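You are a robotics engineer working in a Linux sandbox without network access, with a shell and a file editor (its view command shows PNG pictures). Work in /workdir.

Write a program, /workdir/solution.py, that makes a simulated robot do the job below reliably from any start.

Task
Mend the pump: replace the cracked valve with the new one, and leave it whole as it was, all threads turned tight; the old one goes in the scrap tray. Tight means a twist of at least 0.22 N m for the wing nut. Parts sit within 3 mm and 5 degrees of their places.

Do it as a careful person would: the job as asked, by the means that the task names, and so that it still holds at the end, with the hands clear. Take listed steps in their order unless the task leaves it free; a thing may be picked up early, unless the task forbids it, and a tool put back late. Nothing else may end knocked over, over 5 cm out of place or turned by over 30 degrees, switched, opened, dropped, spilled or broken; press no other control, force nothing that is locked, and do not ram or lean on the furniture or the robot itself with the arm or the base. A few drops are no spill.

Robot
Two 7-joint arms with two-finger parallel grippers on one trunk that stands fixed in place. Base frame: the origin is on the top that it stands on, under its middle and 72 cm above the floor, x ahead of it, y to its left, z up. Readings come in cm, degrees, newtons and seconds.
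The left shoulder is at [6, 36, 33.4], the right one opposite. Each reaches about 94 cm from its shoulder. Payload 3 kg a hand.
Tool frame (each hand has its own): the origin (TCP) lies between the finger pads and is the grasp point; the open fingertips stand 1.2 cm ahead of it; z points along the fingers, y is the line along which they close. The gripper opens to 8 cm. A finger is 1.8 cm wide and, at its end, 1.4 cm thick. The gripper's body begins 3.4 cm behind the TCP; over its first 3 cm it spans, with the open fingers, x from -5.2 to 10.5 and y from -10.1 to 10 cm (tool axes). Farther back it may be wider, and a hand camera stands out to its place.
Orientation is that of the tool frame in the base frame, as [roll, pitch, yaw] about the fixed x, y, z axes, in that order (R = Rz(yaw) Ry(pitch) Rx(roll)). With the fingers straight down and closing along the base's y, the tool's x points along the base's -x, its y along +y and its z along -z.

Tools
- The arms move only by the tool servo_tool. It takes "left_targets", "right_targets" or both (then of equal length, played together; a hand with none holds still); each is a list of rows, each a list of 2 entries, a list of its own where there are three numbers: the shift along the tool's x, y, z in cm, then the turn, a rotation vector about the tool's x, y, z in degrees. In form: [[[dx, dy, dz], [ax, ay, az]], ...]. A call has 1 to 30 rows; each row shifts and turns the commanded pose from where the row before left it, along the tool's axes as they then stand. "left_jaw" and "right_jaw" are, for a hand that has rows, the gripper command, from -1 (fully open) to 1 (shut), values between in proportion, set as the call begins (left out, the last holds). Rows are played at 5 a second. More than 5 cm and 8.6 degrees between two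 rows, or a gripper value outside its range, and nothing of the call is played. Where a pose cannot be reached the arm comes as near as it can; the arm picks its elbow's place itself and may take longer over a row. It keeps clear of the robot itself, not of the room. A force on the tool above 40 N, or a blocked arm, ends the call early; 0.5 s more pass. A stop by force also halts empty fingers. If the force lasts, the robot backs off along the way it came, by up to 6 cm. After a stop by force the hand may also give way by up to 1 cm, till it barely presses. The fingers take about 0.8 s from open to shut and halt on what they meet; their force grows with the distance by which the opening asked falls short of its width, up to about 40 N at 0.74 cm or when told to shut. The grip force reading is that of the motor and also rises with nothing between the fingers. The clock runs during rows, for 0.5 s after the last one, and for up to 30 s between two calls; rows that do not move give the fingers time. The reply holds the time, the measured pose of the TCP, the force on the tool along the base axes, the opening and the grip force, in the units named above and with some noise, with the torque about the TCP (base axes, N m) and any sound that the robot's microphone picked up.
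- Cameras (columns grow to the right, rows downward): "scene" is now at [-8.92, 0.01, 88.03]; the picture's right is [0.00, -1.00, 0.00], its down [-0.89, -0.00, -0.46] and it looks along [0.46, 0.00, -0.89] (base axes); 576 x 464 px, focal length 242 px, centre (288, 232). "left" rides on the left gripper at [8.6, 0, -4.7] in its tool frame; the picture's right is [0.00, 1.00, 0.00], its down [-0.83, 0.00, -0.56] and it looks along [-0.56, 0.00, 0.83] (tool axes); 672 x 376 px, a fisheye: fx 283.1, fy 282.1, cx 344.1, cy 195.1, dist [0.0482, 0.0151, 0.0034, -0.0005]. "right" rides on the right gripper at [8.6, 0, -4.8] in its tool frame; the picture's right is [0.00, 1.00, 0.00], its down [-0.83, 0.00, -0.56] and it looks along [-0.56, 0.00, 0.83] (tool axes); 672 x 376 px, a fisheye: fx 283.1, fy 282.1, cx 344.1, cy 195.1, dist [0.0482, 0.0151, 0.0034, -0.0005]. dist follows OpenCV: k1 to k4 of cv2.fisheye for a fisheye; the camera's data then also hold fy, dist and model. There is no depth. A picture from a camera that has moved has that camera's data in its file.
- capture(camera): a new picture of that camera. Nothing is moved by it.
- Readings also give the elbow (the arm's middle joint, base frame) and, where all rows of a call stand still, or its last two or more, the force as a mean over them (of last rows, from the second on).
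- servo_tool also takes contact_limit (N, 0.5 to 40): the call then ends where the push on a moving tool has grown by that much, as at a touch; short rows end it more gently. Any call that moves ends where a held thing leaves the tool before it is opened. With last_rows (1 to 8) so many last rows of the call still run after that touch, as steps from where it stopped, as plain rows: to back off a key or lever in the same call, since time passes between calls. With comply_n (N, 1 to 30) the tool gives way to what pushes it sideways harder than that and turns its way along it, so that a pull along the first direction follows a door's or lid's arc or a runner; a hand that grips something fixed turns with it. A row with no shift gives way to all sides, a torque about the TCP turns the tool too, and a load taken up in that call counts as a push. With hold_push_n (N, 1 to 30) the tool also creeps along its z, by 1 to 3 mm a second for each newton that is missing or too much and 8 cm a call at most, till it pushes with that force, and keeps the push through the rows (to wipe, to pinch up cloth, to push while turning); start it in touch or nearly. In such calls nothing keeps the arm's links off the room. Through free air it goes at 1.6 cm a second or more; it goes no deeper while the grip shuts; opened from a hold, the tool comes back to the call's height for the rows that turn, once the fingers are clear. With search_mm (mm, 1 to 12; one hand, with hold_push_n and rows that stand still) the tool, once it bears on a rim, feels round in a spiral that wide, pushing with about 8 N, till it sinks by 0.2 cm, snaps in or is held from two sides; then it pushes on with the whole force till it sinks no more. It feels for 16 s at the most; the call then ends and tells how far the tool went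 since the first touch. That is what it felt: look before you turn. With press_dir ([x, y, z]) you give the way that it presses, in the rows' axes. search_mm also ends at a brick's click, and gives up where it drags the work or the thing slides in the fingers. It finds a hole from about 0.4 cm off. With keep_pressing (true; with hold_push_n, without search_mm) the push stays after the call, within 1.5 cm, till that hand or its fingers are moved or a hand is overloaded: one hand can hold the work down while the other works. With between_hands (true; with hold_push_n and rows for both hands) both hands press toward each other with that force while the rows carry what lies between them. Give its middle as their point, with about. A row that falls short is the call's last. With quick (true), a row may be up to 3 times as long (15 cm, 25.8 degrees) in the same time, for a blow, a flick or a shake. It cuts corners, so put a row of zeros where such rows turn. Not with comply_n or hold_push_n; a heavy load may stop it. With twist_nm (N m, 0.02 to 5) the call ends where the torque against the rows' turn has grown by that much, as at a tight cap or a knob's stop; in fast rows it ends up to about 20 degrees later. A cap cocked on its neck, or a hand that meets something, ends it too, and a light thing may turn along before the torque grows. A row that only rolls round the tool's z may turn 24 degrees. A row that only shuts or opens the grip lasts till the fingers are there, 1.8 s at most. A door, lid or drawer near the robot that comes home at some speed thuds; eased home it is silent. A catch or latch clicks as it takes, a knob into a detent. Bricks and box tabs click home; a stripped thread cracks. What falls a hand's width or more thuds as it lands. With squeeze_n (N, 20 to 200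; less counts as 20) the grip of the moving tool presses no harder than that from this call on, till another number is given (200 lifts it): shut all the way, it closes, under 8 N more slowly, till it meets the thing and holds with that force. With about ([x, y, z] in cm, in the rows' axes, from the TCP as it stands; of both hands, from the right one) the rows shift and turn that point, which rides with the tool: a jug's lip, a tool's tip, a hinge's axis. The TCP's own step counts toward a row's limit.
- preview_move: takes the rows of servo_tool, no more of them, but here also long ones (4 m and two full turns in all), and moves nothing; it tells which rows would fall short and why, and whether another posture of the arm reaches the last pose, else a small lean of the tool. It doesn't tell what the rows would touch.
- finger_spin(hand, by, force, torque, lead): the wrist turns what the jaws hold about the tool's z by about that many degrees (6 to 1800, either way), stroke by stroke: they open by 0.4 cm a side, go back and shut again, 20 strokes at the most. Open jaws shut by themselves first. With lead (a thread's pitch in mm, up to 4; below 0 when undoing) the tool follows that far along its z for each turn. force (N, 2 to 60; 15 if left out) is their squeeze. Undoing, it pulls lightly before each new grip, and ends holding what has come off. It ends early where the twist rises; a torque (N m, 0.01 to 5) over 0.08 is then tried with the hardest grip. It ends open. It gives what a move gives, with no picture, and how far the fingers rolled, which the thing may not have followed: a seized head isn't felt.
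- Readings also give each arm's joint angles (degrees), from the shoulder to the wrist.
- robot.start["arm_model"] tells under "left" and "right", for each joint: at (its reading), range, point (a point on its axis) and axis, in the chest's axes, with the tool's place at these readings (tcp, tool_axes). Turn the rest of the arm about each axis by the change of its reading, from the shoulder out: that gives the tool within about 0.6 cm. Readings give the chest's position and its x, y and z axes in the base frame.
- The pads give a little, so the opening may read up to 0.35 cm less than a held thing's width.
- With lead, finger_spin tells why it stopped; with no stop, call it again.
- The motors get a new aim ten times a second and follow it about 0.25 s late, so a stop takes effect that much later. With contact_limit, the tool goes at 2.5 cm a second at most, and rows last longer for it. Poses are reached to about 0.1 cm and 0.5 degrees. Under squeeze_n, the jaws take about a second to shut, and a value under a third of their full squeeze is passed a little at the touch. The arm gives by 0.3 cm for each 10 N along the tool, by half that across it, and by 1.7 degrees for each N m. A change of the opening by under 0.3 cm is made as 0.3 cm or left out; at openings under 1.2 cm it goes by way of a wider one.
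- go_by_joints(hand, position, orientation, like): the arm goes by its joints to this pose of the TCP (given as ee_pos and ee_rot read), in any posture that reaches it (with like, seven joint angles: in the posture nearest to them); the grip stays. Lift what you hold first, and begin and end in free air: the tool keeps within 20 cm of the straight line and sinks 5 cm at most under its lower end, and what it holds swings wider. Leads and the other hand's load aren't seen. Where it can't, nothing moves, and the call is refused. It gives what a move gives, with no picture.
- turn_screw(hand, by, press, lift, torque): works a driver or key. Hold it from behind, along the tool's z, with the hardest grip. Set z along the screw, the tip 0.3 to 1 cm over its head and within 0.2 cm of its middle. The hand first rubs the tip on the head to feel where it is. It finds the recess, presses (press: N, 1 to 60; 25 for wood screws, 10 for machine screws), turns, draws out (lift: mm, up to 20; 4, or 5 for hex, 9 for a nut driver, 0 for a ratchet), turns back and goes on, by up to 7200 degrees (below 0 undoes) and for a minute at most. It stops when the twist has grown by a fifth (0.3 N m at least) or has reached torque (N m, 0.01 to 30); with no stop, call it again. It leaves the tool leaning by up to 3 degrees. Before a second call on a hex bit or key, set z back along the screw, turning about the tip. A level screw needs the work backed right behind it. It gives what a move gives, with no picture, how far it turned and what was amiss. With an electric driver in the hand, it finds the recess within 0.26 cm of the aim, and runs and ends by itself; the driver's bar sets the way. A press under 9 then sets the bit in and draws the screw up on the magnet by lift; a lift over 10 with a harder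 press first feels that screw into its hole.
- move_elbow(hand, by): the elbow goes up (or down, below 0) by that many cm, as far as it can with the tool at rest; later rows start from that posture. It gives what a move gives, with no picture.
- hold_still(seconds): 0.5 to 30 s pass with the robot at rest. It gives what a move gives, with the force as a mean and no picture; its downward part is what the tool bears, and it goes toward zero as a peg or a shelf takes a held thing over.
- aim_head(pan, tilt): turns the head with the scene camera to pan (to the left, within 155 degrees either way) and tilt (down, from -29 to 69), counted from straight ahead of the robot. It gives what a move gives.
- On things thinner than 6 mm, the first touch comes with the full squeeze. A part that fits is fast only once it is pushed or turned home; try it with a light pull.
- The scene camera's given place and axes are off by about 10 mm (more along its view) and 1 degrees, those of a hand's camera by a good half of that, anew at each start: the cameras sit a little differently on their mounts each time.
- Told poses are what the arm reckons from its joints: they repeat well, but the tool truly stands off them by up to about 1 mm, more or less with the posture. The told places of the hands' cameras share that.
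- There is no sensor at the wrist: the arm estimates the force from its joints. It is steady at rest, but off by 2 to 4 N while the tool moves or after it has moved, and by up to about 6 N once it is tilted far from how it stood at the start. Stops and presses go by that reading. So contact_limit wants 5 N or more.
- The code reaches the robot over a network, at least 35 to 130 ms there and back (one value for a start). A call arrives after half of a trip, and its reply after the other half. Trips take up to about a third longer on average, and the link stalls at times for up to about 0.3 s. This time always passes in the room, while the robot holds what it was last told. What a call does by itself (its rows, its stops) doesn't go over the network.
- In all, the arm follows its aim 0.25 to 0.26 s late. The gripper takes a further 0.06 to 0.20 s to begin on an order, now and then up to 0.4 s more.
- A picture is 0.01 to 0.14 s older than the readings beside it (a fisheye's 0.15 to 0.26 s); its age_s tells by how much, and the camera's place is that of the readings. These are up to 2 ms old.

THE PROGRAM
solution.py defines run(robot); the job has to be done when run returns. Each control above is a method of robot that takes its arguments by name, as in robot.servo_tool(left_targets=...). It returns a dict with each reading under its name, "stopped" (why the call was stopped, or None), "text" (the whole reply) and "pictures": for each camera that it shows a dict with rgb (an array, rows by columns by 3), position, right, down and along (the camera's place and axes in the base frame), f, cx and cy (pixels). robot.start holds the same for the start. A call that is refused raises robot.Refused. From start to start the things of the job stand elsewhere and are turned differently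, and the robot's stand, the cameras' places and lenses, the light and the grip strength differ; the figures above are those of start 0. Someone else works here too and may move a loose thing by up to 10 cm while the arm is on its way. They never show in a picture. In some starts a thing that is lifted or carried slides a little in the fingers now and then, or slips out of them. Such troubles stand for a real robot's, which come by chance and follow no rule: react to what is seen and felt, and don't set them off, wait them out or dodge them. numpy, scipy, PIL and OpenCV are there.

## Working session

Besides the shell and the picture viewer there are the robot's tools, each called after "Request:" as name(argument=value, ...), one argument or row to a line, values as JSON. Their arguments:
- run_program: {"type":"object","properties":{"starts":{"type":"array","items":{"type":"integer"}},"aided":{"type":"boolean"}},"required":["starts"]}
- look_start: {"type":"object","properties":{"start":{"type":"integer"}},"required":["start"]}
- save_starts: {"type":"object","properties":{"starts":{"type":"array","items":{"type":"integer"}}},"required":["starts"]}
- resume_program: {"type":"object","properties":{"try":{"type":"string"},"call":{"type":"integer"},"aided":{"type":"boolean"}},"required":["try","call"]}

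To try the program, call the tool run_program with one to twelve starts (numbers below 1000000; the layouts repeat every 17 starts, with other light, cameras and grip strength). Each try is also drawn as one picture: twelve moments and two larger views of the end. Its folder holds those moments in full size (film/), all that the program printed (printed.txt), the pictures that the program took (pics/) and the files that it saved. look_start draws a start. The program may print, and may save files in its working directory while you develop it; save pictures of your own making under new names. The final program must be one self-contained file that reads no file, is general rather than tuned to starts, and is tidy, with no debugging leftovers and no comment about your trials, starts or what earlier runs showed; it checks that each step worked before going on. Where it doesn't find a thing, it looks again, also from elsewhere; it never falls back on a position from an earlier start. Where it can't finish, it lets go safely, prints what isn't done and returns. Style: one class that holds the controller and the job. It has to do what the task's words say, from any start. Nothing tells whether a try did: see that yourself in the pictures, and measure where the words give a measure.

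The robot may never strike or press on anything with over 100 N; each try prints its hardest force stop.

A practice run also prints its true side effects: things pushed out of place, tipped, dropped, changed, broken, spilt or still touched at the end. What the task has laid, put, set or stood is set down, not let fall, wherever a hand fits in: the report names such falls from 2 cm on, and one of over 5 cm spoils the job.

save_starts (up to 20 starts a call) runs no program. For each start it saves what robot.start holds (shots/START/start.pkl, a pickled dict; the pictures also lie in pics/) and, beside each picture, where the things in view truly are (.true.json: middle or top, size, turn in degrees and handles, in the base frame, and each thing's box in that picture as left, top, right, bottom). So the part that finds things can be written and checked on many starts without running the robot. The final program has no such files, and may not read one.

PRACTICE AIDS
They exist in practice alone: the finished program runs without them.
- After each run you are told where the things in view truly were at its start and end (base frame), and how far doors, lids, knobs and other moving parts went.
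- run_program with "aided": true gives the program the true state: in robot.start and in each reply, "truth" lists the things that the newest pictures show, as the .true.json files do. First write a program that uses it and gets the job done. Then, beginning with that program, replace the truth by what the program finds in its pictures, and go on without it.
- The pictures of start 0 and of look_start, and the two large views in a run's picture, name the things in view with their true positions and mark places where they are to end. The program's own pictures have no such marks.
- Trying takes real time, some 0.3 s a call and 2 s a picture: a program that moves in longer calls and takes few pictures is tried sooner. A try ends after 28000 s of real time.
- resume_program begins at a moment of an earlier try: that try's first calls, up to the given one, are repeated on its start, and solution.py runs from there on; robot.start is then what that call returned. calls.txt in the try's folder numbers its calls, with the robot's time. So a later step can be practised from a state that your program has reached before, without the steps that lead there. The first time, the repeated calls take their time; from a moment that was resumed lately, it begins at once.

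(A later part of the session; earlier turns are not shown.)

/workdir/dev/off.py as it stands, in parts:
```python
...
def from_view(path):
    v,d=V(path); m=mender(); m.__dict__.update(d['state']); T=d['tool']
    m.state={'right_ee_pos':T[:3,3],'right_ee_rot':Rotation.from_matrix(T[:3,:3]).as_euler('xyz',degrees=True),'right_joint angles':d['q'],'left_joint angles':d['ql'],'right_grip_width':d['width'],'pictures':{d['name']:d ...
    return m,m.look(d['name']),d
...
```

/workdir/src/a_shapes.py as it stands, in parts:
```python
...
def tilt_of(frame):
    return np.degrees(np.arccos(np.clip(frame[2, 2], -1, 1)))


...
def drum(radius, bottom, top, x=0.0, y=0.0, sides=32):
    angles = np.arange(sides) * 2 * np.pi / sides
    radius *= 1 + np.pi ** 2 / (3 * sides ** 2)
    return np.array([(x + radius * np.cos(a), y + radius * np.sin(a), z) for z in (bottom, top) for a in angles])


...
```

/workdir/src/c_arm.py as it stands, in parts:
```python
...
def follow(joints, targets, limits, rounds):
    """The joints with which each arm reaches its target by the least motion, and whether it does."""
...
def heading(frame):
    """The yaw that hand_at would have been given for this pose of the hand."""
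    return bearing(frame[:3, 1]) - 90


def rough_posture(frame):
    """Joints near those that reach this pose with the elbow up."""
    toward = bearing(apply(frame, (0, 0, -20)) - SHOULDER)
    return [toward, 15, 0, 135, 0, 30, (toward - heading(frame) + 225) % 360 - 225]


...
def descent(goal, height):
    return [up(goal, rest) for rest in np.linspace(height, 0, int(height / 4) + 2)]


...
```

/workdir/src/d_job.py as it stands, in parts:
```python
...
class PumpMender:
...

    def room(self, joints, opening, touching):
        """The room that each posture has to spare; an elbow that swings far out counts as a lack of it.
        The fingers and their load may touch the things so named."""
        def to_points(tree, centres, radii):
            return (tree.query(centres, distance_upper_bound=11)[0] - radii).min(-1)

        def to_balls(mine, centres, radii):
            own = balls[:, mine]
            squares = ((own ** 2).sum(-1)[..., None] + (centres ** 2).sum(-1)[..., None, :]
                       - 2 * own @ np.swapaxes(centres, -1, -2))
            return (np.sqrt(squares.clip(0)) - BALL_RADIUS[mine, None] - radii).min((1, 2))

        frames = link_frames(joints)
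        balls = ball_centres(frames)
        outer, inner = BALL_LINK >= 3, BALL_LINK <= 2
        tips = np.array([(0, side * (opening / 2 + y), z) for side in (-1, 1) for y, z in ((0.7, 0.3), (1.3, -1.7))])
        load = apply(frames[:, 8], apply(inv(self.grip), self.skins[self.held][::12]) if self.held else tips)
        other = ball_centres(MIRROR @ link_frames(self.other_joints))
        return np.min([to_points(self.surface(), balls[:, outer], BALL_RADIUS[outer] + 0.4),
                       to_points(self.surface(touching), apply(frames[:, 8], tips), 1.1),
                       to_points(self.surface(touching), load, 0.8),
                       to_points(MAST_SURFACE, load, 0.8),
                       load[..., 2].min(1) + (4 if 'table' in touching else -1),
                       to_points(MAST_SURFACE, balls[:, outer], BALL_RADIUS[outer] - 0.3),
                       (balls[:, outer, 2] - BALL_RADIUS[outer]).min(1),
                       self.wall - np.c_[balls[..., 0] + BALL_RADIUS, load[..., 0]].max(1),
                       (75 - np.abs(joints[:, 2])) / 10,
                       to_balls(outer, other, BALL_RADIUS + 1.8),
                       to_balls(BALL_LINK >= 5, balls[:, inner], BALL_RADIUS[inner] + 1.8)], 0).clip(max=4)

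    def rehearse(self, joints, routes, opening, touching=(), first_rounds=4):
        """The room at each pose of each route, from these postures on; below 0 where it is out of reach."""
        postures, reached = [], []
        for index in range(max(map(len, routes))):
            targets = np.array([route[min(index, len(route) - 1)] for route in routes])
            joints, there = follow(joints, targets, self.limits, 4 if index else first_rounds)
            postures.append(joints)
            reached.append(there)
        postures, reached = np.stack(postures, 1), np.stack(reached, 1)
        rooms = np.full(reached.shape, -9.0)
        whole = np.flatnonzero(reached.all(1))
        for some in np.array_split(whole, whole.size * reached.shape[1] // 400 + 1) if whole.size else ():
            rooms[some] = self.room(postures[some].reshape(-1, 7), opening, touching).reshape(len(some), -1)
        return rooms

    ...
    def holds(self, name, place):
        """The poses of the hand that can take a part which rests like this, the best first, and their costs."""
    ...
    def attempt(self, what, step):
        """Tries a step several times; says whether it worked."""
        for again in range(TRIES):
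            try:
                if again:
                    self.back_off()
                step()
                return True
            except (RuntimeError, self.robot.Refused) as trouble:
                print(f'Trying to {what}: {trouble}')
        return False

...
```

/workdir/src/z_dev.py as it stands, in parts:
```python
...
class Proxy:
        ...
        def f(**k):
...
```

```bash
cd /workdir; cat src/z_dev.py; cat dev/exp_drop.py; cat dev/sub.py dev/t3.py dev/t9.py dev/off.py; cat dev/rs.sh dev/f.sh dev/lg.sh
```

```text
# ======================================================================== development harness
import os, pickle, sys, time, json, traceback, inspect
np.set_printoptions(precision=2, suppress=True, linewidth=220)
LOG = None
def log(*a):
    print(*a, file=LOG, flush=True)
def f6(T):
    return '-' if T is None else str(twist(T).round(2))
class Proxy:
    def __init__(s, robot): s.r = robot; s.n = 0; s.start = robot.start; s.Refused = robot.Refused
    def __getattr__(s, name):
        def f(**k):
            s.n += 1
            try: out = getattr(s.r, name)(**k)
            except s.Refused as e:
                log(f'#{s.n} {name} REFUSED {e}'); raise
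            who = [fr.function for fr in inspect.stack(0)[1:9] if fr.function not in ('call', 'play', 'travel', 'f', 'attempt', 'run', '<genexpr>')][:3]
            extra = ' | '.join(l for l in out.get('text', '').split('\n') if l and not l.startswith(('left_', 'right_', 't:', 'chest', 'head pan', 'right joints allow')))
            opts = {a: (round(b, 2) if isinstance(b, float) else b) for a, b in k.items() if a not in ('right_targets', 'left_targets', 'position', 'orientation', 'like')}
            if name == 'servo_tool' or name in ('move_elbow', 'go_by_joints', 'finger_spin'):
                h = DEV.hand
                log(f"#{s.n} {out['t']:.1f} {'<'.join(who)} {name if name != 'servo_tool' else len(k.get(h + '_targets', []))} {opts or ''} p{out[h + '_ee_pos']} r{out[h + '_ee_rot']} F{out[h + '_contact_force']} Tz{out[h + '_ft_torque'][2]} w{out[h + '_grip_width']} g{out[h + '_finger_force']} q{np.round(out[h + '_joint angles']).astype(int)} {'STOP ' + str(out['stopped']) if out['stopped'] else ''} {extra[:260]}")
            elif name == 'preview_move':
                if 'every row' not in extra: log(f'#{s.n} preview {extra[:200]}')
            elif extra and name != 'capture': log(f'#{s.n} {name} {extra[:200]}')
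            return out
        return f
_locate, _fit = locate, fit
def mname(model):
    return next((k for k, v in MODELS.items() if v is model), '?')
def locate(model, guesses, spans, *a):
    t = time.process_time(); out = _locate(model, guesses, spans, *a)
    log(f'      locate {mname(model)} span {spans} -> {f6(out[0])} score {out[1]:.2f} share {out[2]:.2f} cpu {time.process_time() - t:.1f}')
    if DEV.views: DEV.views[-1]['fits'].append((mname(model), list(DEV.fitted), tuple(out)))
    return out
KEEP = ('mounts', 'table_tints', 'places', 'fitted', 'seat_grips', 'held', 'grip', 'bare', 'released', 'upset', 'held_width', 'wall', 'trail')
class Dev(PumpMender):
    def __init__(s, robot):
        global LOG, DEV
        LOG = open('log.txt', 'w'); DEV = s
        super().__init__(Proxy(robot)); s.views = []; s.skip = None
        if robot.start['t'] > 0.5:
            snap = pickle.load(open(open('/workdir/dev/resume.txt').read().strip(), 'rb'))
            if 'state' in snap: snap = dict(snap['state'], n=snap['n'], what=None)
            s.robot.n, s.skip = snap.pop('n'), snap.pop('what'); s.__dict__.update(snap)
    def snapshot(s, what):
        state = {k: v for k, v in s.__dict__.items() if k not in ('robot', 'state', 'skins', 'limits', 'views', 'skip')}
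        pickle.dump(dict(state, n=s.robot.n, what=what), open(f'snap_{s.robot.n}.pkl', 'wb'))
    def steps(s):
        steps = super().steps()
        if s.skip: steps = steps[[w for w, _ in steps].index(s.skip):]
        def wrapped(what, step):
            def go():
                log(f'=== {what} (snap_{s.robot.n}) t={s.state["t"]} cpu={time.process_time():.0f}'); s.snapshot(what)
                try: step()
                except Exception as e:
                    log('!!! ', repr(e), [f'{f.name}:{f.lineno}' for f in traceback.extract_tb(e.__traceback__)][1:]); raise
                finally: s.flush()
            return go
        return [(w, wrapped(w, f)) for w, f in steps]
    def flush(s):
        for v in s.views: pickle.dump(v, open(f'view_{v["n"]}.pkl', 'wb'))
        s.views = []
    def look(s, camera='right'):
        s.flush(); v = super().look(camera); truth = s.state.get('truth') or []
        s.views.append(dict(n=s.robot.n, lens=dict(v.lens), camera=v.camera, robot=v.robot, tool=s.tool, width=s.width, truth=truth, fits=[], name=camera, state=pickle.loads(pickle.dumps({k: getattr(s, k) for k in KEEP})), q=s.joints, ql=s.state['left_joint angles']))
        log(f'   view_{s.robot.n} {camera} ' + ' '.join(f"{t['name'].split()[-1] if 'valve' not in t['name'] else t['name'][:3]}{t.get('centre', t.get('top'))}/{t['yaw']:.0f}/{t.get('tilt', 0):.0f}".replace(' ', '') for t in truth if t['name'] != 'leaflet'))
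        return v
    def sight_pump(s, view):
        before = s.places['foot']; super().sight_pump(view); log('      pump', f6(s.places['foot']), 'same' if before is s.places['foot'] else '')
    def sight_load(s, view):
        before = s.grip; log('      load expected at', f6(s.tool @ inv(before))); super().sight_load(view); log('      load moved in hand by', f6(inv(s.grip) @ before))
        if s.views: s.views[-1]['fits'].append((s.held, list(s.fitted), (s.tool @ inv(s.grip), 0, 0)))
    def calibrate(s):
        super().calibrate(); log('      calibrated', f6(s.places['foot']), 'mount', f6(s.mounts['right']))
    def approach(s, routes, costs, opening, touching=()):
        t = time.process_time(); i = super().approach(routes, costs, opening, touching)
        if i is None: log('      reach NONE of', len(routes), 'best room', s.rooms_along(routes, opening, touching).max().round(1)); return i
        g = min(routes[i], key=lambda T: round(T[2, 3], 2))
        r = s.rehearse(s.joints[None], [routes[i]], opening, touching).min()
        log(f'      reach {g[:3, 3]} yaw {heading(g) % 360:.0f} lean {twist(inv(hand_at((0, 0, 0), heading(g))) @ g)[3:5]} room {r:.1f} of {len(routes)} cpu {time.process_time() - t:.1f}')
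        return i
    def sight(s, name, view, *a):
        ok = super().sight(name, view, *a); T = s.places.get(name)
        log(f'      sight {name}', f'{T[:3, 3]} yaw {bearing(T[:3, 0]):.0f} tilt {tilt_of(T):.0f}' if ok else 'NONE', 'upset' if name in s.upset else '')
        if s.views: s.views[-1]['fits'].append((name, list(s.fitted), (T if ok else np.eye(4), 0, 0)))
        return ok
    def sight_seat(s, name, view):
        ok = super().sight_seat(name, view); log(f'      seat {name}', f6(inv(s.seat(name)) @ s.places[name]) if ok else 'NONE'); return ok
def run(robot):
    global TRIES
    d = Dev(robot)
    try: d.run()
    except Exception as e:
        log(traceback.format_exc()); print('CRASH', repr(e)[:150])
    finally:
        d.flush(); import resource; log('END', d.state['t'], 'cpu', time.process_time(), 'MB', resource.getrusage(0).ru_maxrss // 1024)
class Dev(Dev):
    dropped = ()
    def steps(s): return super().steps()[:7] if not s.skip else super().steps()[:1]
    def travel(s, poses, **options):
        if s.held and s.held not in s.dropped and len(poses) > 9 and not s.skip:
            s.dropped += (s.held,)
            k = np.random.default_rng(int(abs(s.tool[0, 3]) * 1e4)).integers(2, min(len(poses) - 3, 14))
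            s.play(poses[:k]); name = s.held; s.upset.add(name); s.held = None
            s.play(poses[k:k + 3], opening=min(s.width + 2, 8)); s.held = name; s.release()
            log('DROP', name, f6(s.released[name])); raise RuntimeError(f'the {name} slipped (test)')
        super().travel(poses, **options)
    def attempt(s, what, step):
        t = s.state['t']
        for again in range(4):
            try:
                if again: s.back_off()
                step(); log('RESULT', what, 'ok', again, round(s.state['t'] - t)); return True
            except (RuntimeError, s.robot.Refused) as trouble: pass
        log('RESULT', what, 'FAILED', round(s.state['t'] - t))
        if s.held: return False
        s.released.clear(); return True
def sub(path, *pairs):
    s=open(path).read()
    for a,b in zip(pairs[::2],pairs[1::2]):
        assert s.count(a)==1,(s.count(a),a)
        s=s.replace(a,b)
    open(path,'w').write(s)
J='/workdir/src/d_job.py'; A='/workdir/src/a_shapes.py'; B='/workdir/src/b_vision.py'; C='/workdir/src/c_arm.py'; Z='/workdir/src/z_dev.py'
exec(open('/workdir/dev/off.py').read())
import re
def at_snap(run,n):
    m=mender(); s=L(f'/workdir/runs/{run}/snap_{n}.pkl'); m.__dict__.update(s)
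    ls=[l for l in open(f'/workdir/runs/{run}/log.txt') if re.match(r'#\d+ [\d.]+ .* p\[',l) and int(l.split()[0][1:])<=n]; l=ls[-1]
    g=lambda k:[float(x) for x in re.search(rf' {k}\[([^]]*)\]',l).group(1).replace(',',' ').split()]
    vs=sorted((int(re.search(r'view_(\d+)',p).group(1)),p) for p in glob.glob(f'/workdir/runs/{run}/view_*.pkl')); d=L([p for k,p in vs if k<=n][-1])
    m.state={'right_ee_pos':g('p'),'right_ee_rot':g('r'),'right_joint angles':g('q'),'left_joint angles':d['ql'],'right_grip_width':float(re.search(r' w([\d.]+)',l).group(1))}
    return m
if __name__=='__main__':
  for run,n in (('019_start103',191),('019_start113',179)):
    m=at_snap(run,n); print(twist(m.tool),heading(m.tool),m.joints,m.room(m.joints[None],m.width,()))
    target=hand_at((17.4,-2.5,8.35),100)
    for h in (12,19,26,33):
      for b in (0,12):
        w=swing_over(m.tool,target,wrap(100-heading(m.tool)),h,b); print(h,b,m.rehearse(m.joints[None],[w],m.width)[0].round(1))
exec(open('/workdir/dev/t3.py').read().split("if __name__")[0])
m=at_snap('019_start116',171); m.wall=60; m.trail=[m.tool]
print(twist(m.places['new valve']),twist(m.places['foot']),m.left_joints,m.fitted,{k:v[:2,3] for k,v in m.places.items()})
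def terms(self,joints,opening,touching):
    def to_points(tree, centres, radii): d=(tree.query(centres, distance_upper_bound=11)[0] - radii); return d.min(-1),d.argmin(-1)
    frames = link_frames(joints); balls = ball_centres(frames); outer=BALL_LINK>=3; left = ball_centres(MIRROR @ link_frames(self.left_joints))
    a=to_points(self.surface(), balls[:, outer], BALL_RADIUS[outer]); b=to_points(MAST_SURFACE, balls[:, outer], BALL_RADIUS[outer])
    D=np.linalg.norm(balls[0][outer][:,None]-left[None],axis=2)-BALL_RADIUS[outer][:,None]-BALL_RADIUS[None]; i,j=np.unravel_index(D.argmin(),D.shape)
    L_=BALL_LINK[outer]
    return f'things {a[0][0]:.1f}(L{L_[a[1][0]]}) mast {b[0][0]:.1f}(L{L_[b[1][0]]}) left {D.min():.1f}(L{L_[i]}-L{BALL_LINK[j]})'
if __name__=='__main__':
  P=m.places['new valve']; ways=list(product(range(0,360,10),range(-50,51,10),range(-40,41,10)))
  hs=[hand_at(P[:3,3]+(0,0,2.35),*w) for w in ways]
  rooms=m.rooms_along([descent(h,6.0) for h in hs],3.8,['new valve','table'])
  for k in np.argsort(-rooms)[:40]:
    q=follow(np.array([rough_posture(hs[k])]),hs[k][None],m.limits,30)[0]
    print(ways[k],rooms[k].round(1),q[0].round(),terms(m,q,3.8,()))
"""offline: the real class on saved pictures"""
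exec(open('/workdir/dev/lib.py').read()); exec(open('/workdir/src/d_job.py').read())
LAST=[]
_locate=locate
def locate(*a):
    t=time.time(); r=_locate(*a); LAST.append((r,time.time()-t)); return r
def last():
    (T,sc,sh),t=LAST[-1]; return f'{twist(T)[[0,1,2,5]].round(2)} tilt {tilt_of(T):.1f} sc {sc:.2f} sh {sh:.2f} {t:.1f}s'
class Still:
    def __init__(s,start): s.start=start
    def capture(s,camera): return {}
    def hold_still(s,**k): return {}
_m=None
def mender(st=None):
    global _m
    import copy
    if _m is None: _m=PumpMender(Still(L('/workdir/shots/0/start.pkl')))
    m=copy.copy(_m); m.mounts={'scene':np.eye(4),'right':np.eye(4)}; m.table_tints={}; m.places={}; m.fitted=list(_m.fitted)
    if st: m.state=dict(st)
    return m
def from_view(path):
    v,d=V(path); m=mender(); m.__dict__.update(d['state']); T=d['tool']
    m.state={'right_ee_pos':T[:3,3],'right_ee_rot':Rotation.from_matrix(T[:3,:3]).as_euler('xyz',degrees=True),'right_joint angles':d['q'],'left_joint angles':d['ql'],'right_grip_width':d['width'],'pictures':{d['name']:d['lens']}}
    return m,m.look(d['name']),d
def from_shot(i):
    m=mender(L(f'/workdir/shots/{i}/start.pkl')); d=things(i); view=m.find_pump(); rough=m.places['foot']; exact=pose(*d['pump plunger']['centre'][:2],rz=90); m.place_pump(exact)
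    seen,true=(unit(apply(inv(view.camera)@f,(0,0,12))) for f in(rough,exact)); turn=pose(0,0,0,*np.degrees(np.cross(seen,true)))
    return m,view._replace(camera=view.camera@turn),d
#!/bin/bash
# rs.sh run "step text" [n] [width]: decisions within a step, from its first drop on
awk -v s="=== $2" 'index($0,s)==1{on=1} on&&/^DROP/{d=1} on&&d{print} on&&/^RESULT/{exit}' /workdir/runs/$1/log.txt | grep -v "^#[0-9]* [0-9.]* \(raise_elbow\|move<settle\|set_jaws\|move<rise\|move<let_go\|approach\|reach\|pick \|outlooks\|trace\)\|locate\|(test)\|^===\|load exp\|pump \[" | sed -e 's/the commanded pose is now the measured one//; s/(right hand)//; s/ scrap\[[^ ]*//; s/ tray\[[^ ]*//; s/, /,/g; s/  */ /g; s/ Tz[-0-9.]*//; s/ F\[[^]]*\]//; s/ g[0-9.]* q\[[^]]*\]//; s/ cpu [0-9.]*//; s/.right_jaw.: /jaw/; s/.contact_limit.: /lim/; s/ r\[[^]]*\]//' | awk -v k="$(echo $2 | awk '{w=$NF; if(w=="valve") w=($(NF-1)=="old"?"cra":"new"); print w}')" '/^ view_/{o=" " $1 " " $2; for(i=3;i<=NF;i++) if(index($i,k)==1) o=o " " $i; print o; next} {print}' | head -${3:-30} | cut -c1-${4:-150}
#!/bin/bash
# f.sh run from to [width]: compact log
/workdir/dev/lg.sh $1 $2 $3 999 | sed -e 's/ Tz[-0-9.]*//; s/ barrel\[[^ ]*//; s/ plunger\[[^ ]*//; s/ F\[[^]]*\]//; s/approach<approach<//; s/go_by_joints<//; s/ go_by_joints {.hand.: .right.}//; s/ g[0-9.]* q/ q/; s/ cpu [0-9.]*//; s/.right_jaw.: /jaw/; s/.contact_limit.: /lim/' | cut -c1-${4:-160}
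#!/bin/bash
# lg.sh run from to [width]: log lines between two call numbers
awk -v a=$2 -v b=$3 '{ if ($0 ~ /^#[0-9]+ /) {n=substr($1,2)+0} else if ($1 ~ /^view_/) {n=substr($1,6)+0}; if (n>=a && n<=b) print }' /workdir/runs/$1/log.txt | sed -e 's/the commanded pose is now the measured one//; s/(right hand)//; s/ scrap\[[^ ]*//; s/ tray\[[^ ]*//; s/, /,/g; s/  */ /g; s/reach<reach</reach</' | cut -c1-${4:-200}
```

```bash
cd /workdir; grep -l "slipped out" runs/*/printed.txt | while read f; do echo $f $(grep "slipped out" $f | sed 's/Trying to //; s/: the.*//' | tr '\n' ';'); done; ls runs | wc -l; du -sh runs; df -h . | tail -1; nproc; cat dev/mock.py | head -120
```

```text
runs/014_start12/printed.txt take out the far nut;
runs/014_start13/printed.txt raise RuntimeError(f'the {lost} slipped out of the fingers');RuntimeError;
runs/014_start3/printed.txt take out the near nut;
runs/019_start102/printed.txt take out the barrel;scrap the old valve;
runs/019_start110/printed.txt take out the near nut;take out the near nut;take out the far nut;
runs/019_start115/printed.txt take out the near nut;
73
2.7G	runs
/dev/vda        252G  4.1G   78G   6% /
2
"""kinematic mock: checks planning only"""
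import sys,json,pickle,time,traceback,inspect
exec(''.join(open(f'/workdir/src/{n}.py').read() for n in ('a_shapes','b_vision','c_arm','d_job')))
np.set_printoptions(precision=1,suppress=True,linewidth=200)
def things(i):
    d={}
    for t in json.load(open(f'/workdir/shots/{i}/pics/000_scene.true.json'))['things']: d.setdefault(t['name'],t)
    return d
class Robot:
    class Refused(Exception): pass
    def __init__(s,i):
        s.start=pickle.load(open(f'/workdir/shots/{i}/start.pkl','rb')); s.q={h:np.array(s.start[h+'_joint angles']) for h in ('left','right')}; s.w={'left':8,'right':8}; s.t=0; s.lim=np.array(s.start['arm_model']['right']['range']); s.next_w=0; s.tz=0
    def out(s,stopped=None):
        o={'stopped':stopped,'text':''}
        for h in s.q:
            T=sided(h,link_frames(s.q[h])[8])
            o.update({h+'_ee_pos':T[:3,3],h+'_ee_rot':Rotation.from_matrix(T[:3,:3]).as_euler('xyz',degrees=True),h+'_joint angles':s.q[h],h+'_grip_width':s.w[h],h+'_contact_force':[0,0,0],h+'_ft_torque':[0,0,s.tz],h+'_finger_force':0})
        return o
    def servo_tool(s,**k):
        h='left' if 'left_targets' in k else 'right'; rows=k[h+'_targets']; jaw=k.get(h+'_jaw')
        T=sided(h,link_frames(s.q[h])[8]); assert len(rows)<=30
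        for a,b in rows:
            assert np.linalg.norm(a)<=5 and np.linalg.norm(b)<=8.6,(a,b)
            T=T@pose(*a,*b); s.q[h]=follow(s.q[h][None],sided(h,T)[None],s.lim,4)[0][0]; s.t+=.2
        s.t+=.6; s.tz+=.1
        if jaw is not None: s.w[h]=max(4*(1-jaw),s.next_w if jaw==1 else 0); s.tz=0
        return s.out()
    def preview_move(s,**k): return {'text':'ok'}
    def hold_still(s,**k): s.t+=.5; return s.out()
    def go_by_joints(s,hand,position,orientation,like):
        s.q[hand]=np.array(like); s.nj=getattr(s,'nj',0)+1; assert np.linalg.norm(sided(hand,link_frames(like)[8])[:3,3]-position)<.5
        s.t+=3; return s.out()
class M(PumpMender):
    def __init__(s,i):
        super().__init__(Robot(i)); s.d=things(i); s.i=i; s.log=[]; s.rng=np.random.default_rng(i); s.asides=0
    def look(s,camera='right'): return None
    def survey(s):
        d=s.d; s.place_pump(pose(*d['pump plunger']['centre'][:2],0,rz=90)); s.park_left_arm()
        for n in NUTS: s.places[n]=up(s.places[n],-.72)
        for yaw in (70,160,115):
            above=s.places['foot'][:3,3]
            s.reach([[hand_at(above+(0,0,34),yaw+turn)@pose(x=back)] for back in(4,8,12) for turn in(0,-15,15)],0.5*np.arange(9),8.0)
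        s.places['leaflet']=pose(*d['leaflet']['centre'][:2],0,rz=d['leaflet']['yaw']+180); s.places['new valve']=pose(*d['new valve']['centre'][:2],rz=d['new valve']['yaw']+180); s.places['tray']=pose(*d['scrap']['top'][:2],0,rz=d['scrap']['yaw'])
        s.bare=lattice((14,27,0),1)+(38,-17,0); s.wall=s.places['foot'][0,3]+47.5
    def sight_pump(s,v): pass
    def sight_load(s,v): pass
    def sight_seat(s,name,v):
        if name in s.released: s.places[name]=s.released[name]
        return True
    def crank(s,hand,start,end,*a,**k):
        r=super().crank(hand,start,end,*a,**k); n=min(NUTS,key=lambda n:np.linalg.norm((s.seat(n)-hand)[:2,3]))
        s.places[n]=pose(*s.seat(n)[:2,3],19.62 if end>start else 18.9,rz=heading(hand)+360*end+np.sign(end-start)*(35+s.rng.uniform(-15,15))); return r
    def sight(s,name,*a):
        if name in s.released:
            T=s.released[name]; t=tilt_of(T); c=apply(T,s.skins[name].mean(0))*(1,1,0); ax=bearing(T[:3,2])+90
            if t<{'nut':38,'valve':75}.get(kind(name),8): s.places[name]=s.resting(name,pose(rz=bearing(T[:3,0])),c); s.upset.discard(name)
            else: r=min(FALLEN[kind(name)].rests,key=lambda r:abs(r[0]-t)); s.places[name]=s.resting(name,pose(rz=ax)@pose(rx=r[0])@pose(rz=r[1]),c)
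        return True
    def take(s,name,goal,jaws):
        s.robot.next_w=jaws.width; g=super().take(name,goal,jaws); s.robot.next_w=0; return g
    def put_aside(s): s.asides+=1; super().put_aside()
    def approach(s,routes,costs,opening,touching=(),**k):
        t=time.time(); who=[f.function for f in inspect.stack(0)[1:4] if f.function!='reach'][0]
        i=super().approach(routes,costs,opening,touching,**k)
        if i is None: s.log.append(f'   {who:10s} {str(s.held):9s} NONE best room {s.rooms_along(routes,opening,touching).max():.1f}')
        else:
            g=min(routes[i],key=lambda T:round(T[2,3],2)); r=s.rehearse(s.joints[None],[routes[i]],opening,touching).min()
            s.log.append(f'   {who:10s} {str(s.held):9s} {g[:3,3]} yaw {heading(g)%360:.0f}->{heading(routes[i][-1])%360:.0f} lean {twist(inv(hand_at((0,0,0),heading(g)))@g)[3:5]} room {r:.1f} q {s.joints.round()} t {s.robot.t:.0f} cpu {time.time()-t:.1f}')
            s.q3=max(getattr(s,'q3',0),abs(s.joints[2])); s.worst=min(getattr(s,'worst',9),r)
        if '-v' in sys.argv: print(s.log.pop(),flush=True)
        return i
def one(i):
    m=M(i)
    try:
        for w,f in m.steps(): f()
        return f"{i} ok {round(m.robot.t)} worst {m.worst:.1f} reposes {getattr(m.robot,'nj',0)} qmax3 {m.q3:.0f} asides {m.asides} none {[l.split()[0] for l in m.log if 'NONE' in l]} cpu {time.process_time():.0f}"
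    except RuntimeError as e: return f"{i} FAIL {e} {[f.name for f in traceback.extract_tb(e.__traceback__)][2:]}\n"+'\n'.join(m.log[-2:])
if __name__=='__main__':
    from multiprocessing import Pool
    ids=[int(a) for a in sys.argv[1:] if a!='-v']
    for r in (Pool(2,maxtasksperchild=1).map(one,ids,1) if len(ids)>1 else map(one,ids)): print(r)
```

```bash
cd /workdir; grep -h RESULT runs/022_*/log.txt | awk '{k=$2" "$3" "$4" "$5; r=($0~/FAILED/)?"F":"ok"; c[k" "r]++} END{for(k in c) print k,c[k]}' | sort; cat dev/sights.py | head -40; cat dev/lib.py
```

```text
find the things FAILED F 1
find the things ok ok 11
let go ok 0 ok 3
put in the new F 7
put in the new ok 3
scrap the old valve F 10
scrap the old valve ok 2
take out the barrel F 7
take out the barrel ok 5
take out the far F 4
take out the far ok 8
take out the near F 7
take out the near ok 5
take out the plunger F 3
take out the plunger ok 9
"""sights.py run-prefix: right and wrong sightings of loose parts, by score and share"""
exec(open('/workdir/dev/lib.py').read()); exec(open('/workdir/src/d_job.py').read())
import re,collections
KEY={'old valve':'cracked valve','plunger':'pump plunger','barrel':'pump barrel','near nut':'wing nut','far nut':'wing nut','new valve':'new valve'}
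def centre(name,T):
    P=np.concatenate([p.corners for p in MODELS[name]]); return apply(T,(P.min(0)+P.max(0))/2)
def verdict(name,T,truth):
    ts=[t for t in truth if t['name']==KEY[name]]
    if not ts: return 'unseen'
    t=min(ts,key=lambda t:np.linalg.norm(centre(name,T)-t['centre'])); d=np.linalg.norm(centre(name,T)-t['centre'])
    return 'right' if d<1.2 and abs(tilt_of(T)-t.get('tilt',0))<20 else 'pose' if d<4 else 'wrong'
if __name__=='__main__':
  rows=[]
  for run in sorted(glob.glob(f'/workdir/runs/{sys.argv[1]}*')):
    if '123' in run: continue
    locs=[]; k=0
    for l in open(run+'/log.txt'):
        g=re.match(r'\s+view_(\d+) (\w+)',l)
        if g: v=g.groups(); locs=[]; k=0
        g=re.search(r'span (.*) -> .* score ([-\d.]+) share ([\d.]+)',l)
        if g: locs.append((float(g.group(2)),float(g.group(3)),g.group(1)))
        g=re.match(r'\s+sight (.*?) (NONE|\[)',l)
        if g:
            name=g.group(1)
            if name in KEY and g.group(2)=='[' and locs:
                d=L(f'{run}/view_{v[0]}.pkl'); T=[f for f in d['fits'] if f[0]==name][-1][2][0]
                if locs[-1][2].startswith('(1, 1'): locs=[x for x in locs if x[2].startswith('(1, 1')]
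                sc,sh,span=max(locs,key=lambda x:x[0]+2*x[1])
                rows.append((name,v[1],verdict(name,T,d['truth']),sc,sh,np.linalg.norm(d['camera'][:3,3]-T[:3,3]),run[-3:],v[0],tilt_of(T),len(locs)>1))
            locs=[]
  pickle.dump(rows,open('/tmp/rows.pkl','wb'))
  G=collections.defaultdict(list)
  for r in rows: G[(r[0].replace('near ','').replace('far ',''),r[1],r[2])].append(r[3:6])
  for k in sorted(G):
    a=np.array(G[k]); print(k,len(a),'score',np.percentile(a[:,0],(0,10,50,90,100)).round(2),'share',np.percentile(a[:,1],(0,10,50,90,100)).round(2),'dist',np.percentile(a[:,2],(10,50,90)).round())
import pickle,json,sys,glob,time
exec(''.join(open(f'/workdir/src/{n}.py').read() for n in ('a_shapes','b_vision','c_arm')))
np.set_printoptions(precision=2,suppress=True,linewidth=200)
def L(p): return pickle.load(open(p,'rb'))
def told(p):
    T=np.eye(4); T[:3,:3]=Rotation.from_matrix(np.column_stack([p['right'],p['down'],p['along']])).as_matrix(); T[:3,3]=p['position']; return T
def grid(*spans):
    return np.stack(np.meshgrid(*spans,indexing='ij'),-1).reshape(-1,len(spans))
def mkview(p,mount=np.eye(4),clouds=(),table=None):
    im=cv2.GaussianBlur(p['rgb'].astype(np.float32),(0,0),0.6); C=told(p)@mount
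    v=View(p,C,im,None,(),shadow_mask(p,C,clouds))
    if table is None:
        cells,seen=in_sight(v,grid(np.arange(0,46,1.),np.arange(-40,20,1.),[0]))
        table=np.median(tints(im[cells][seen]),0)
    return v._replace(colours=colour_chances(im,table,25 if 'dist' in p else 7)),table
def draw(v,items,s=2,col=(255,0,255)):
    im=cv2.resize(v.lens['rgb'][:,:,::-1],None,fx=s,fy=s,interpolation=cv2.INTER_CUBIC)
    for model,T in items:
        ln=outline(model,T,v,3/s*1.5); P=apply(T,ln.points); px,_=project(v.lens,apply(inv(v.camera),P))
        for u in px[in_sight(v,P)[1]]: cv2.circle(im,tuple(np.round(((u+.5)*s-.5)*16).astype(int)),10,col,-1,cv2.LINE_AA,4)
    return im
PAL={'table':(180,200,200),'green':(0,200,0),'wood':(30,80,140),'brass':(0,230,255),'orange':(0,120,255),'rust':(0,0,200),'rubber':(120,0,120),'steel':(255,120,0),'paper':(255,255,255)}
def classes(v): return sum(v.colours[k][...,None]*np.array(c) for k,c in PAL.items() if k in v.colours).astype(np.uint8)
def montage(ims,cols,out='/tmp/a.png'):
    H=max(i.shape[0] for i in ims); W=max(i.shape[1] for i in ims); M=np.zeros((H*((len(ims)+cols-1)//cols),W*cols,3),np.uint8)
    for k,i in enumerate(ims): M[H*(k//cols):H*(k//cols)+i.shape[0],W*(k%cols):W*(k%cols)+i.shape[1]]=i
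    cv2.imwrite(out,M)
def things(i):
    d={}
    for t in json.load(open(f'/workdir/shots/{i}/pics/000_scene.true.json'))['things']: d.setdefault(t['name'],t)
    return d
PUMP=MODELS['foot']+placed(MODELS['barrel'],pose(z=5.4))+placed(MODELS['plunger'],pose(z=9.9))
def robot_clouds(st):
    out=list(MAST)
    for h,M in(('right',np.eye(4)),('left',MIRROR)):
        c=ball_centres(M@link_frames(st[h+'_joint angles'])); out+=[p+r*BALL_CORNERS for p,r,l in zip(c,BALL_RADIUS,BALL_LINK)]
    return out
def clouds(model,T): return [apply(T,p.corners) for p in model]
def spots(x0,x1,y0,y1,s): return grid(np.arange(x0,x1+.01,s),np.arange(y0,y1+.01,s),[0])
def toolT(p):
    T=np.eye(4); T[:3,:3]=p['tool'][1]; T[:3,3]=p['tool'][0]; return T
def finger_clouds(tool,w): return [apply(tool@pose(rz=a)@pose(y=w/2),q.corners) for a in(0,180) for q in MODELS['finger']]
def cube(h,s,hz=0): return grid(np.arange(-h,h+.001,s),np.arange(-h,h+.001,s),np.arange(-hz,hz+.001,s))
def V(path):
    d=L(path); p=d['lens']; im=cv2.GaussianBlur(p['rgb'].astype(np.float32),(0,0),0.6)
    v=View(p,d['camera'],im,None,d['robot'],shadow_mask(p,d['camera'],d['robot']))
    t=d['state']['table_tints'][d['name']]
    return v._replace(colours=colour_chances(im,t,25 if 'dist' in p else 7)),d
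```

```bash
cd /workdir; cp src/d_job.py dev/d_job_v4.py; sed -i 's/left_joints/other_joints/g' dev/t3.py dev/t9.py; cat > dev/terms.py <<'E'
"""terms(m, routes, opening, touching): which term limits the room of each route"""
exec(open('/workdir/dev/off.py').read())
import inspect,textwrap,re
NAMES='things tips load loadmast loadtable mast table wall elbow other self'.split()
def _mk():
    src=open('/workdir/src/d_job.py').read(); a=src.index('    def room(self'); b=src.index('    def rehearse')
    s=textwrap.dedent(src[a:b]).replace('return np.min([','return np.array([').replace('], 0).clip(max=4)','])'); g={}; exec(s,globals(),g); return g['room']
room_terms=_mk()
def terms(m,route,opening,touching):
    q=np.array([rough_posture(route[0])]); Q=[]
    for i,T in enumerate(route):
        q,ok=follow(q,T[None],m.limits,4 if i else 25); Q.append(q[0])
        if not ok[0]: return f'unreachable at {i} q {q[0].round()}'
    t=room_terms(m,np.array(Q),opening,touching).min(1)
    return ' '.join(f'{NAMES[k]} {t[k]:.1f}' for k in np.argsort(t)[:3] if t[k]<2)+f' q {Q[-1].round()}'
E
cat > /tmp/t.py <<'E'
exec(open('/workdir/dev/terms.py').read())
for p in ('022_start125/view_348','022_start128/view_404'):
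    m,v,d=from_view(f'/workdir/runs/{p}.pkl')
    T=[f for f in d['fits'] if f[0]=='barrel'][-1][2][0]; m.places['barrel']=T
    print(p,T[:3,3],tilt_of(T),'axis',T[:3,2],'spout',T[:3,1],'pump',m.places['foot'][:2,3],{k:v[:2,3] for k,v in m.places.items() if k not in m.fitted})
    hands,costs=m.holds('barrel',T)
    for h,c in zip(hands,costs): print('  ',h[:3,3],round(heading(h)),round(tilt_of(h)),terms(m,descent(h,6.0),8,['barrel','table']))
E
python /tmp/t.py; grep -h "^   view" runs/022_*/log.txt | grep -o "barrel\[[^ ]*" | awk -F/ '{print $3}' | sort -n | uniq -c | awk '$1>3' | tr '\n' ' '
```

```text
022_start125/view_348 [38.68  2.22  2.41] 69.93696561344407 axis [-0.87 -0.35  0.34] spout [-0.49  0.65 -0.58] pump [12.03 14.97] {'leaflet': array([29.2 , 46.06]), 'new valve': array([19.83, -2.44]), 'tray': array([  4.49, -21.2 ]), 'plunger': array([ 39.01, -41.79]), 'far nut': array([31.47,  4.33]), 'barrel': array([38.68,  2.22])}
   [30.93 -0.9   5.75] 22 153 unreachable at 0 q [ 85.   7. -36. 151. -93.   8. 116.]
   [30.86 -0.93  5.7 ] -158 140 things -2.8 q [  93.   21.  -34.  145. -133.   19.   -7.]
   [30.98 -0.88  5.77] 22 162 things -2.9 q [ 79.  21. -32. 147. -80.  -2. 109.]
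   [30.91 -0.91  5.74] -158 150 things -3.0 q [  85.   21.  -31.  141. -126.    8.  -19.]
   [31.04 -0.86  5.79] 22 171 things -2.3 q [ 62.  16. -10. 152. -24.   4.  55.]
   [31.   -0.87  5.78] -158 165 things -2.8 q [ 73.  19. -25. 150. -59.  -1. -93.]
   [31.09 -0.83  5.79] 22 180 things -1.7 q [ 54.  16.   0. 149.   0.  15.  33.]
   [31.09 -0.83  5.79] -158 180 things -1.9 q [  54.   16.    0.  149.    0.   15. -147.]
022_start128/view_404 [23.29 16.52  2.43] 69.70956529617195 axis [-0.15  0.93  0.35] spout [-0.79  0.1  -0.61] pump [12.12 14.97] {'leaflet': array([30.15, 46.7 ]), 'new valve': array([23.2 ,  7.52]), 'tray': array([  4.35, -20.15]), 'plunger': array([ 38.14, -40.77]), 'far nut': array([33.13,  0.62]), 'barrel': array([23.29, 16.52])}
   [21.99 24.76  5.8 ] -81 153 things -3.2 other -3.0 tips 1.5 q [  80.   50.   -3.   82.   -7.   74. -198.]
   [21.98 24.84  5.75] -261 140 other -6.8 things -3.3 tips 1.5 q [ 82.  62.  -4.  62.  -9.  95. -18.]
   [22.   24.7   5.83] -81 162 things -3.3 other -0.4 tips 1.5 q [  79.   44.   -2.   93.   -6.   60. -198.]
   [21.99 24.78  5.79] -261 150 other -3.6 things -3.4 tips 1.5 q [ 81.  52.  -4.  78.  -8.  78. -17.]
   [22.01 24.64  5.84] -81 171 things -3.3 tips 1.6 load 1.9 q [  77.   40.   -1.  102.   -3.   47. -200.]
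   [22.01 24.68  5.83] -261 165 things -3.2 other 0.6 tips 1.5 q [ 78.  43.  -2.  96.  -5.  56. -19.]
   [22.02 24.58  5.85] -81 180 things -2.7 tips 1.7 q [  75.   37.    0.  109.    0.   34. -204.]
   [22.02 24.58  5.85] -261 180 things -2.7 tips 1.7 q [ 75.  37.   0. 109.   0.  34. -24.]
    544 0      79 69      12 70      42 87      65 180 
```

```bash
cd /workdir; for r in runs/022_*; do echo "$(basename $r) $(awk '/^DROP barrel/{on=1} on&&/^   view/{for(i=3;i<=NF;i++) if(index($i,"barrel[")==1){ if($i!=last) printf "%s ", $i; last=$i}} on&&/^RESULT/{print $5,$6,$7,$8; exit}' $r/log.txt | cut -c1-220)"; done;  for r in runs/022_*; do echo "$(basename $r) $(awk '/^DROP plunger/{on=1} on&&/^   view/{for(i=3;i<=NF;i++) if(index($i,"plunger[")==1){ if($i!=last) printf "%s ", $i; last=$i}} on&&/^RESULT/{print $5,$6,$7,$8; exit}' $r/log.txt | cut -c1-220)"; done
```

```text
022_start120 barrel[27.4,4.7,7.3]/-95/0 barrel ok 1 33
022_start121 barrel[26.8,2.6,7.3]/-97/0 barrel ok 1 23
022_start122 barrel[22.4,-5.0,5.9]/124/87 barrel FAILED 53 
022_start123 
022_start124 barrel[39.1,0.1,5.9]/-92/87 barrel FAILED 178 
022_start125 barrel[30.8,1.7,3.1]/-92/70 barrel FAILED 115 
022_start126 
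022_start127 barrel[44.2,12.4,7.3]/-57/180 barrel FAILED 54 
022_start128 barrel[19.9,23.6,3.1]/-148/69 barrel FAILED 130 
022_start129 barrel[21.8,7.6,7.3]/-92/0 barrel[37.5,-19.6,11.2]/-100/0 barrel[37.6,-19.6,7.3]/-100/0 barrel ok 1 52
022_start130 barrel[23.8,8.9,7.3]/-93/0 barrel[39.6,-19.5,11.3]/-100/0 barrel[39.6,-19.6,7.3]/-99/0 barrel ok 1 60
022_start131 barrel[42.3,-6.9,7.3]/-98/0 barrel ok 1 25
022_start120 plunger[43.6,3.0,2.8]/-80/85 plunger[38.9,-40.1,11.9]/-177/0 plunger[39.1,-40.1,8.1]/-178/0 plunger ok 1 57
022_start121 plunger[11.4,-3.9,2.8]/-77/85 plunger FAILED 132 
022_start122 plunger[38.4,3.9,2.8]/-111/85 plunger[37.9,-40.0,12.2]/-124/1 plunger[38.0,-40.1,8.1]/-120/0 plunger ok 1 79
022_start123 plunger[47.0,-30.0,2.8]/-114/85 plunger[38.1,-42.1,11.4]/-78/0 plunger[38.2,-41.9,8.1]/-77/0 plunger[46.9,-46.5,2.8]/-128/85 plunger FAILED 235 
022_start124 plunger[28.8,4.8,8.1]/-93/0 plunger ok 1 24
022_start125 plunger[24.8,5.3,2.8]/78/85 plunger[39.0,-42.1,11.9]/-165/1 plunger[39.0,-41.7,8.1]/-166/0 plunger ok 1 70
022_start126 plunger[-77.7,32.7,-69.2]/71/85 plunger FAILED 58 
022_start127 plunger[20.9,1.4,2.8]/-80/85 plunger[37.8,-41.0,12.1]/-15/0 plunger[37.8,-41.0,8.1]/-22/0 plunger ok 1 72
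022_start128 plunger[23.5,-7.8,2.8]/-25/85 plunger[38.1,-40.9,12.0]/36/1 plunger[38.1,-40.7,8.1]/36/0 plunger ok 1 58
022_start129 plunger[34.4,-17.9,2.9]/132/84 plunger[37.6,-19.5,2.8]/-19/85 plunger[38.0,-42.1,12.2]/16/1 plunger[38.3,-41.8,8.1]/17/0 plunger ok 1 77
022_start130 plunger[21.7,-7.8,2.8]/-36/85 plunger[38.1,-42.0,11.9]/-48/1 plunger[38.0,-41.9,8.1]/-48/0 plunger ok 1 54
022_start131 plunger[28.9,-8.4,2.8]/-84/85 plunger[38.0,-35.9,12.1]/-41/0 plunger[38.3,-36.1,8.1]/-42/0 plunger ok 1 67
```

```bash
cd /workdir; for r in 122 124; do echo "--- $r"; dev/rs.sh 022_start$r "take out the barrel" 32 170; done
```

```text
--- 122
DROP barrel [21.73 10.78 18.79 -0. 0. 88.61]
#168 269.2 back_off<<module><_run_code 2 p[21.76,10.75,35.18] w8.02 
#169 270.4 go_by_joints<raise_elbow<back_off go_by_joints {'hand': 'right'} p[21.75,10.76,35.18] w8.02 
 view_171 right barrel[22.4,-5.0,5.9]/124/87
 sight barrel NONE upset
#173 servo_tool REFUSED -1.005 is not a number from -1 to 1
!!! Refused('-1.005 is not a number from -1 to 1') ['bring:1360','trace:1004','find:986','<genexpr>:986','outlooks:973','approach:1510','approach:808','travel:1541','trav
#174 280.3 back_off<<module><_run_code 1 p[21.75,10.76,35.18] w8.02 
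 view_176 right barrel[22.4,-5.0,5.9]/124/87
 sight barrel NONE upset
#178 servo_tool REFUSED -1.005 is not a number from -1 to 1
!!! Refused('-1.005 is not a number from -1 to 1') ['bring:1360','trace:1004','find:986','<genexpr>:986','outlooks:973','approach:1510','approach:808','travel:1541','trav
#179 290.1 back_off<<module><_run_code 1 p[21.75,10.76,35.18] w8.02 
 view_181 right barrel[22.4,-5.0,5.9]/124/87
 sight barrel [19.71 -6.04 2.16] yaw -144 tilt 66 upset
 reach NONE of 8 best room -2.6
 view_183 right barrel[22.4,-5.0,5.9]/124/87
 sight barrel [19.71 -6.04 2.14] yaw -144 tilt 66 upset
 reach NONE of 8 best room -2.6
 view_185 right barrel[22.4,-5.0,5.9]/124/87
 sight barrel [19.82 -5.94 2.32] yaw -144 tilt 67 upset
#187 servo_tool REFUSED -1.005 is not a number from -1 to 1
!!! Refused('-1.005 is not a number from -1 to 1') ['bring:1368','pick:1130','change_hands:708','reach:818','approach:1510','approach:808','travel:1541','travel:661','pla
RESULT take out the barrel FAILED 53
--- 124
DROP barrel [24.76 7.8 22.5 0.19 -0.24 83.36]
#114 191.2 back_off<<module><_run_code 1 p[24.75,7.66,35.42] w7.99 
#115 192.2 go_by_joints<raise_elbow<back_off go_by_joints {'hand': 'right'} p[24.72,7.69,35.43] w7.99 
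 view_117 right barrel[39.1,0.1,5.9]/-92/87
 sight barrel [ 6.7 22.23 4.17] yaw -119 tilt 70 upset
 reach NONE of 8 best room -1.7
 view_119 right barrel[39.1,0.1,5.9]/-92/87
 sight barrel [ 7.34 22.43 4.21] yaw -122 tilt 70 upset
 reach NONE of 8 best room -1.6
 view_121 right barrel[39.1,0.1,5.9]/-92/87
 sight barrel NONE upset
 sight barrel NONE upset
 reach [11.99 15.92 22. ] yaw 125 lean [-0. 0.] room 3.4 of 9
 view_126 right barrel[39.1,0.1,5.9]/-92/87
 sight barrel NONE upset
 view_127 scene barrel[39.1,0.1,5.9]/-92/87
 sight barrel NONE upset
 reach NONE of 9 best room -3.1
 reach NONE of 9 best room -0.5
 reach [ 29.88 -14.39 32. ] yaw 170 lean [-0. -0.] room 4.0 of 9
 view_132 right barrel[39.1,0.1,5.9]/-92/87
 sight barrel [32.17 0.94 2.21] yaw 85 tilt 84 upset
 reach [ 36. -26. 42.] yaw 45 lean [0. 0.] room 4.0 of 16
 reach NONE of 8 best room -2.7
!!! RuntimeError('the hand cannot get at the barrel') ['bring:1368','pick:1144']
#136 270.6 back_off<<module><_run_code 1 p[12.97,25.18,115.17] w7.99 left joints allow a turn about the tool's z of: [220.0,-130.0]
#137 271.8 go_by_joints<raise_elbow<back_off go_by_joints {'hand': 'left'} p[12.99,25.17,115.16] w7.99 
#138 272.9 go_by_joints<raise_elbow<back_off go_by_joints {'hand': 'left'} p[12.98,25.17,115.16] w7.99 
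#139 274.0 go_by_joints<raise_elbow<back_off go_by_joints {'hand': 'left'} p[12.98,25.1,115.18] w7.99 
#140 275.1 go_by_joints<raise_elbow<back_off go_by_joints {'hand': 'left'} p[12.98,25.11,115.19] w7.99 
#141 276.3 go_by_joints<raise_elbow<back_off go_by_joints {'hand': 'left'} p[12.96,25.14,115.18] w7.99 
#142 277.5 go_by_joints<raise_elbow<back_off go_by_joints {'hand': 'left'} p[12.96,25.11,115.17] w7.99 
```

```bash
cd /workdir; for r in 019_start102 019_start110 019_start115; do echo "--- $r"; grep -B4 -A4 "!!!.*slipped" runs/$r/log.txt | grep -v "locate\|^===\|reach \[\|raise_elbow\|pump \[" | sed -e 's/the commanded pose is now the measured one//; s/(right hand)//; s/ scrap\[[^ ]*//; s/ tray\[[^ ]*//; s/, /,/g; s/  */ /g; s/ Tz[-0-9.]*//; s/ F\[[^]]*\]//; s/ g[0-9.]* q\[[^]]*\]//; s/ r\[[^]]*\]//; s/ plunger\[[^ ]*//' | cut -c1-170; done
```

```text
--- 019_start102
#132 192.2 move<take<pull_out 4 {'contact_limit': 12} p[16.97,9.95,18.32] w7.98 
#133 194.0 take<pull_out<bring 1 {'right_jaw': 1} p[16.98,9.94,18.34] w6.16 
#134 196.0 pull_out<bring<go 7 {'contact_limit': 25} p[16.96,9.87,20.95] w6.16 
#135 197.5 move<pull_out<bring 8 p[16.97,9.98,28.93] w1.89 STOP stopped in row 5 : the held thing left the tool; stopped in row 5 (right hand): the held thing left the to
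!!! RuntimeError('the barrel slipped out of the fingers') ['bring:1285','pull_out:1139','move:645','travel:648','play:639','call:623']
#136 198.9 back_off<<module><_run_code 4 p[17.01,9.92,35.32] w0.0 
 view_139 right new[11.8,-11.1,1.1]/-87/0 barrel[14.0,9.9,12.6]/-89/0 nut[30.0,-8.4,1.2]/82/0 nut[36.1,-2.0,1.2]/82/0
--
 sight tray NONE 
 reach NONE of 9 best room -9.0
#324 446.8 approach<approach<outlooks 21 p[35.4,-20.45,24.61] w0.0 STOP stopped in row 13 : the held thing left the tool; heard: thud | stopped in row 13 (right hand): th
!!! RuntimeError('the old valve slipped out of the fingers') ['bring:1289','scrap:1116','find:930','<genexpr>:930','outlooks:918','approach:1428','approach:774','travel:6
#325 447.6 back_off<<module><_run_code 1 p[35.38,-20.46,24.6] w0.0 
 view_327 right new[11.8,-11.1,1.1]/-87/0 barrel[45.6,-20.7,7.3]/-99/0 nut[30.0,-8.4,1.2]/82/0 nut[36.1,-2.0,1.2]/82/0 cra[35.4,-20.4,1.1]/-135/0
--- 019_start110
#71 106.2 take<pull_out<bring 1 {'right_jaw': 1} p[12.04,8.74,21.16] w1.58 
#72 107.3 pull_out<bring<go 3 {'contact_limit': 8} p[12.06,8.72,22.22] w1.58 
#73 108.3 move<pull_out<bring 2 p[11.98,8.7,25.16] w1.58 
#75 110.9 approach<approach<reach 13 p[32.19,1.22,25.19] w0.0 STOP stopped in row 8 : the held thing left the tool; heard: thud | stopped in row 8 (right hand): the held 
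!!! RuntimeError('the near nut slipped out of the fingers') ['bring:1289','put_aside:1105','reach:784','approach:1428','approach:774','travel:648','play:639','call:623']
#76 111.7 back_off<<module><_run_code 1 p[32.18,1.22,25.19] w0.0 
 view_79 right new[17.4,-10.6,1.1]/-123/0 barrel[8.9,15.0,12.6]/-90/0 nut[12.0,21.4,20.1]/-90/0 nut[28.9,3.2,1.2]/117/0
--
#91 125.5 move<take<pick 3 {'contact_limit': 12} p[28.98,3.24,1.48] w3.22 
#92 126.7 take<pick<bring 1 {'right_jaw': 1} p[28.97,3.23,1.48] w1.49 
#93 127.6 move<rise<pick 2 p[29.01,3.24,4.53] w1.49 
#95 129.9 approach<approach<reach 6 p[33.92,-0.02,6.82] w0.0 STOP stopped in row 6 : the held thing left the tool; heard: thud | stopped in row 6 (right hand): the held t
!!! RuntimeError('the near nut slipped out of the fingers') ['bring:1289','put_aside:1105','reach:784','approach:1428','approach:774','travel:648','play:639','call:623']
#96 130.6 back_off<<module><_run_code 1 p[33.92,-0.02,7.56] w0.0 
 view_99 right new[17.4,-10.6,1.1]/-123/0 barrel[8.9,15.0,12.6]/-90/0 nut[12.0,21.4,20.1]/-90/0 nut[34.3,-0.5,1.2]/121/0
--
#124 178.3 take<pull_out<bring 1 {'right_jaw': 1} p[12.03,21.42,21.09] w1.58 
#125 179.4 pull_out<bring<go 3 {'contact_limit': 8} p[12.1,21.46,22.17] w1.58 
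#126 180.4 move<pull_out<bring 2 p[11.96,21.38,25.1] w1.58 
#128 183.7 approach<approach<reach 14 p[37.01,7.99,17.76] w0.0 STOP stopped in row 11 : the held thing left the tool; heard: thud | stopped in row 11 (right hand): the he
!!! RuntimeError('the far nut slipped out of the fingers') ['bring:1289','put_aside:1105','reach:784','approach:1428','approach:774','travel:648','play:639','call:623']
#129 185.1 back_off<<module><_run_code 4 p[36.95,7.95,25.09] w0.0 
 view_131 right new[17.4,-10.6,1.1]/-123/0 barrel[8.9,15.0,12.6]/-90/0 nut[37.5,7.6,1.2]/117/0 nut[34.3,-0.5,1.2]/121/0
--- 019_start115
#73 115.4 take<pull_out<bring 1 {'right_jaw': 1} p[16.96,13.76,21.12] w1.58 
#74 116.6 pull_out<bring<go 3 {'contact_limit': 8} p[16.94,13.73,22.16] w1.58 
#75 117.7 move<pull_out<bring 2 p[16.98,13.76,25.09] w1.58 
#77 120.3 approach<approach<reach 12 p[31.48,3.09,25.04] w0.0 STOP stopped in row 6 : the held thing left the tool; heard: thud | stopped in row 6 (right hand): the held 
!!! RuntimeError('the near nut slipped out of the fingers') ['bring:1289','put_aside:1105','reach:784','approach:1428','approach:774','travel:648','play:639','call:623']
#78 121.1 back_off<<module><_run_code 1 p[31.47,3.09,25.16] w0.0 
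 view_81 right new[9.5,2.0,1.1]/-162/0 barrel[13.9,20.0,12.6]/-90/0 nut[17.0,26.4,20.1]/-90/0 nut[14.3,1.3,0.7]/131/114
```

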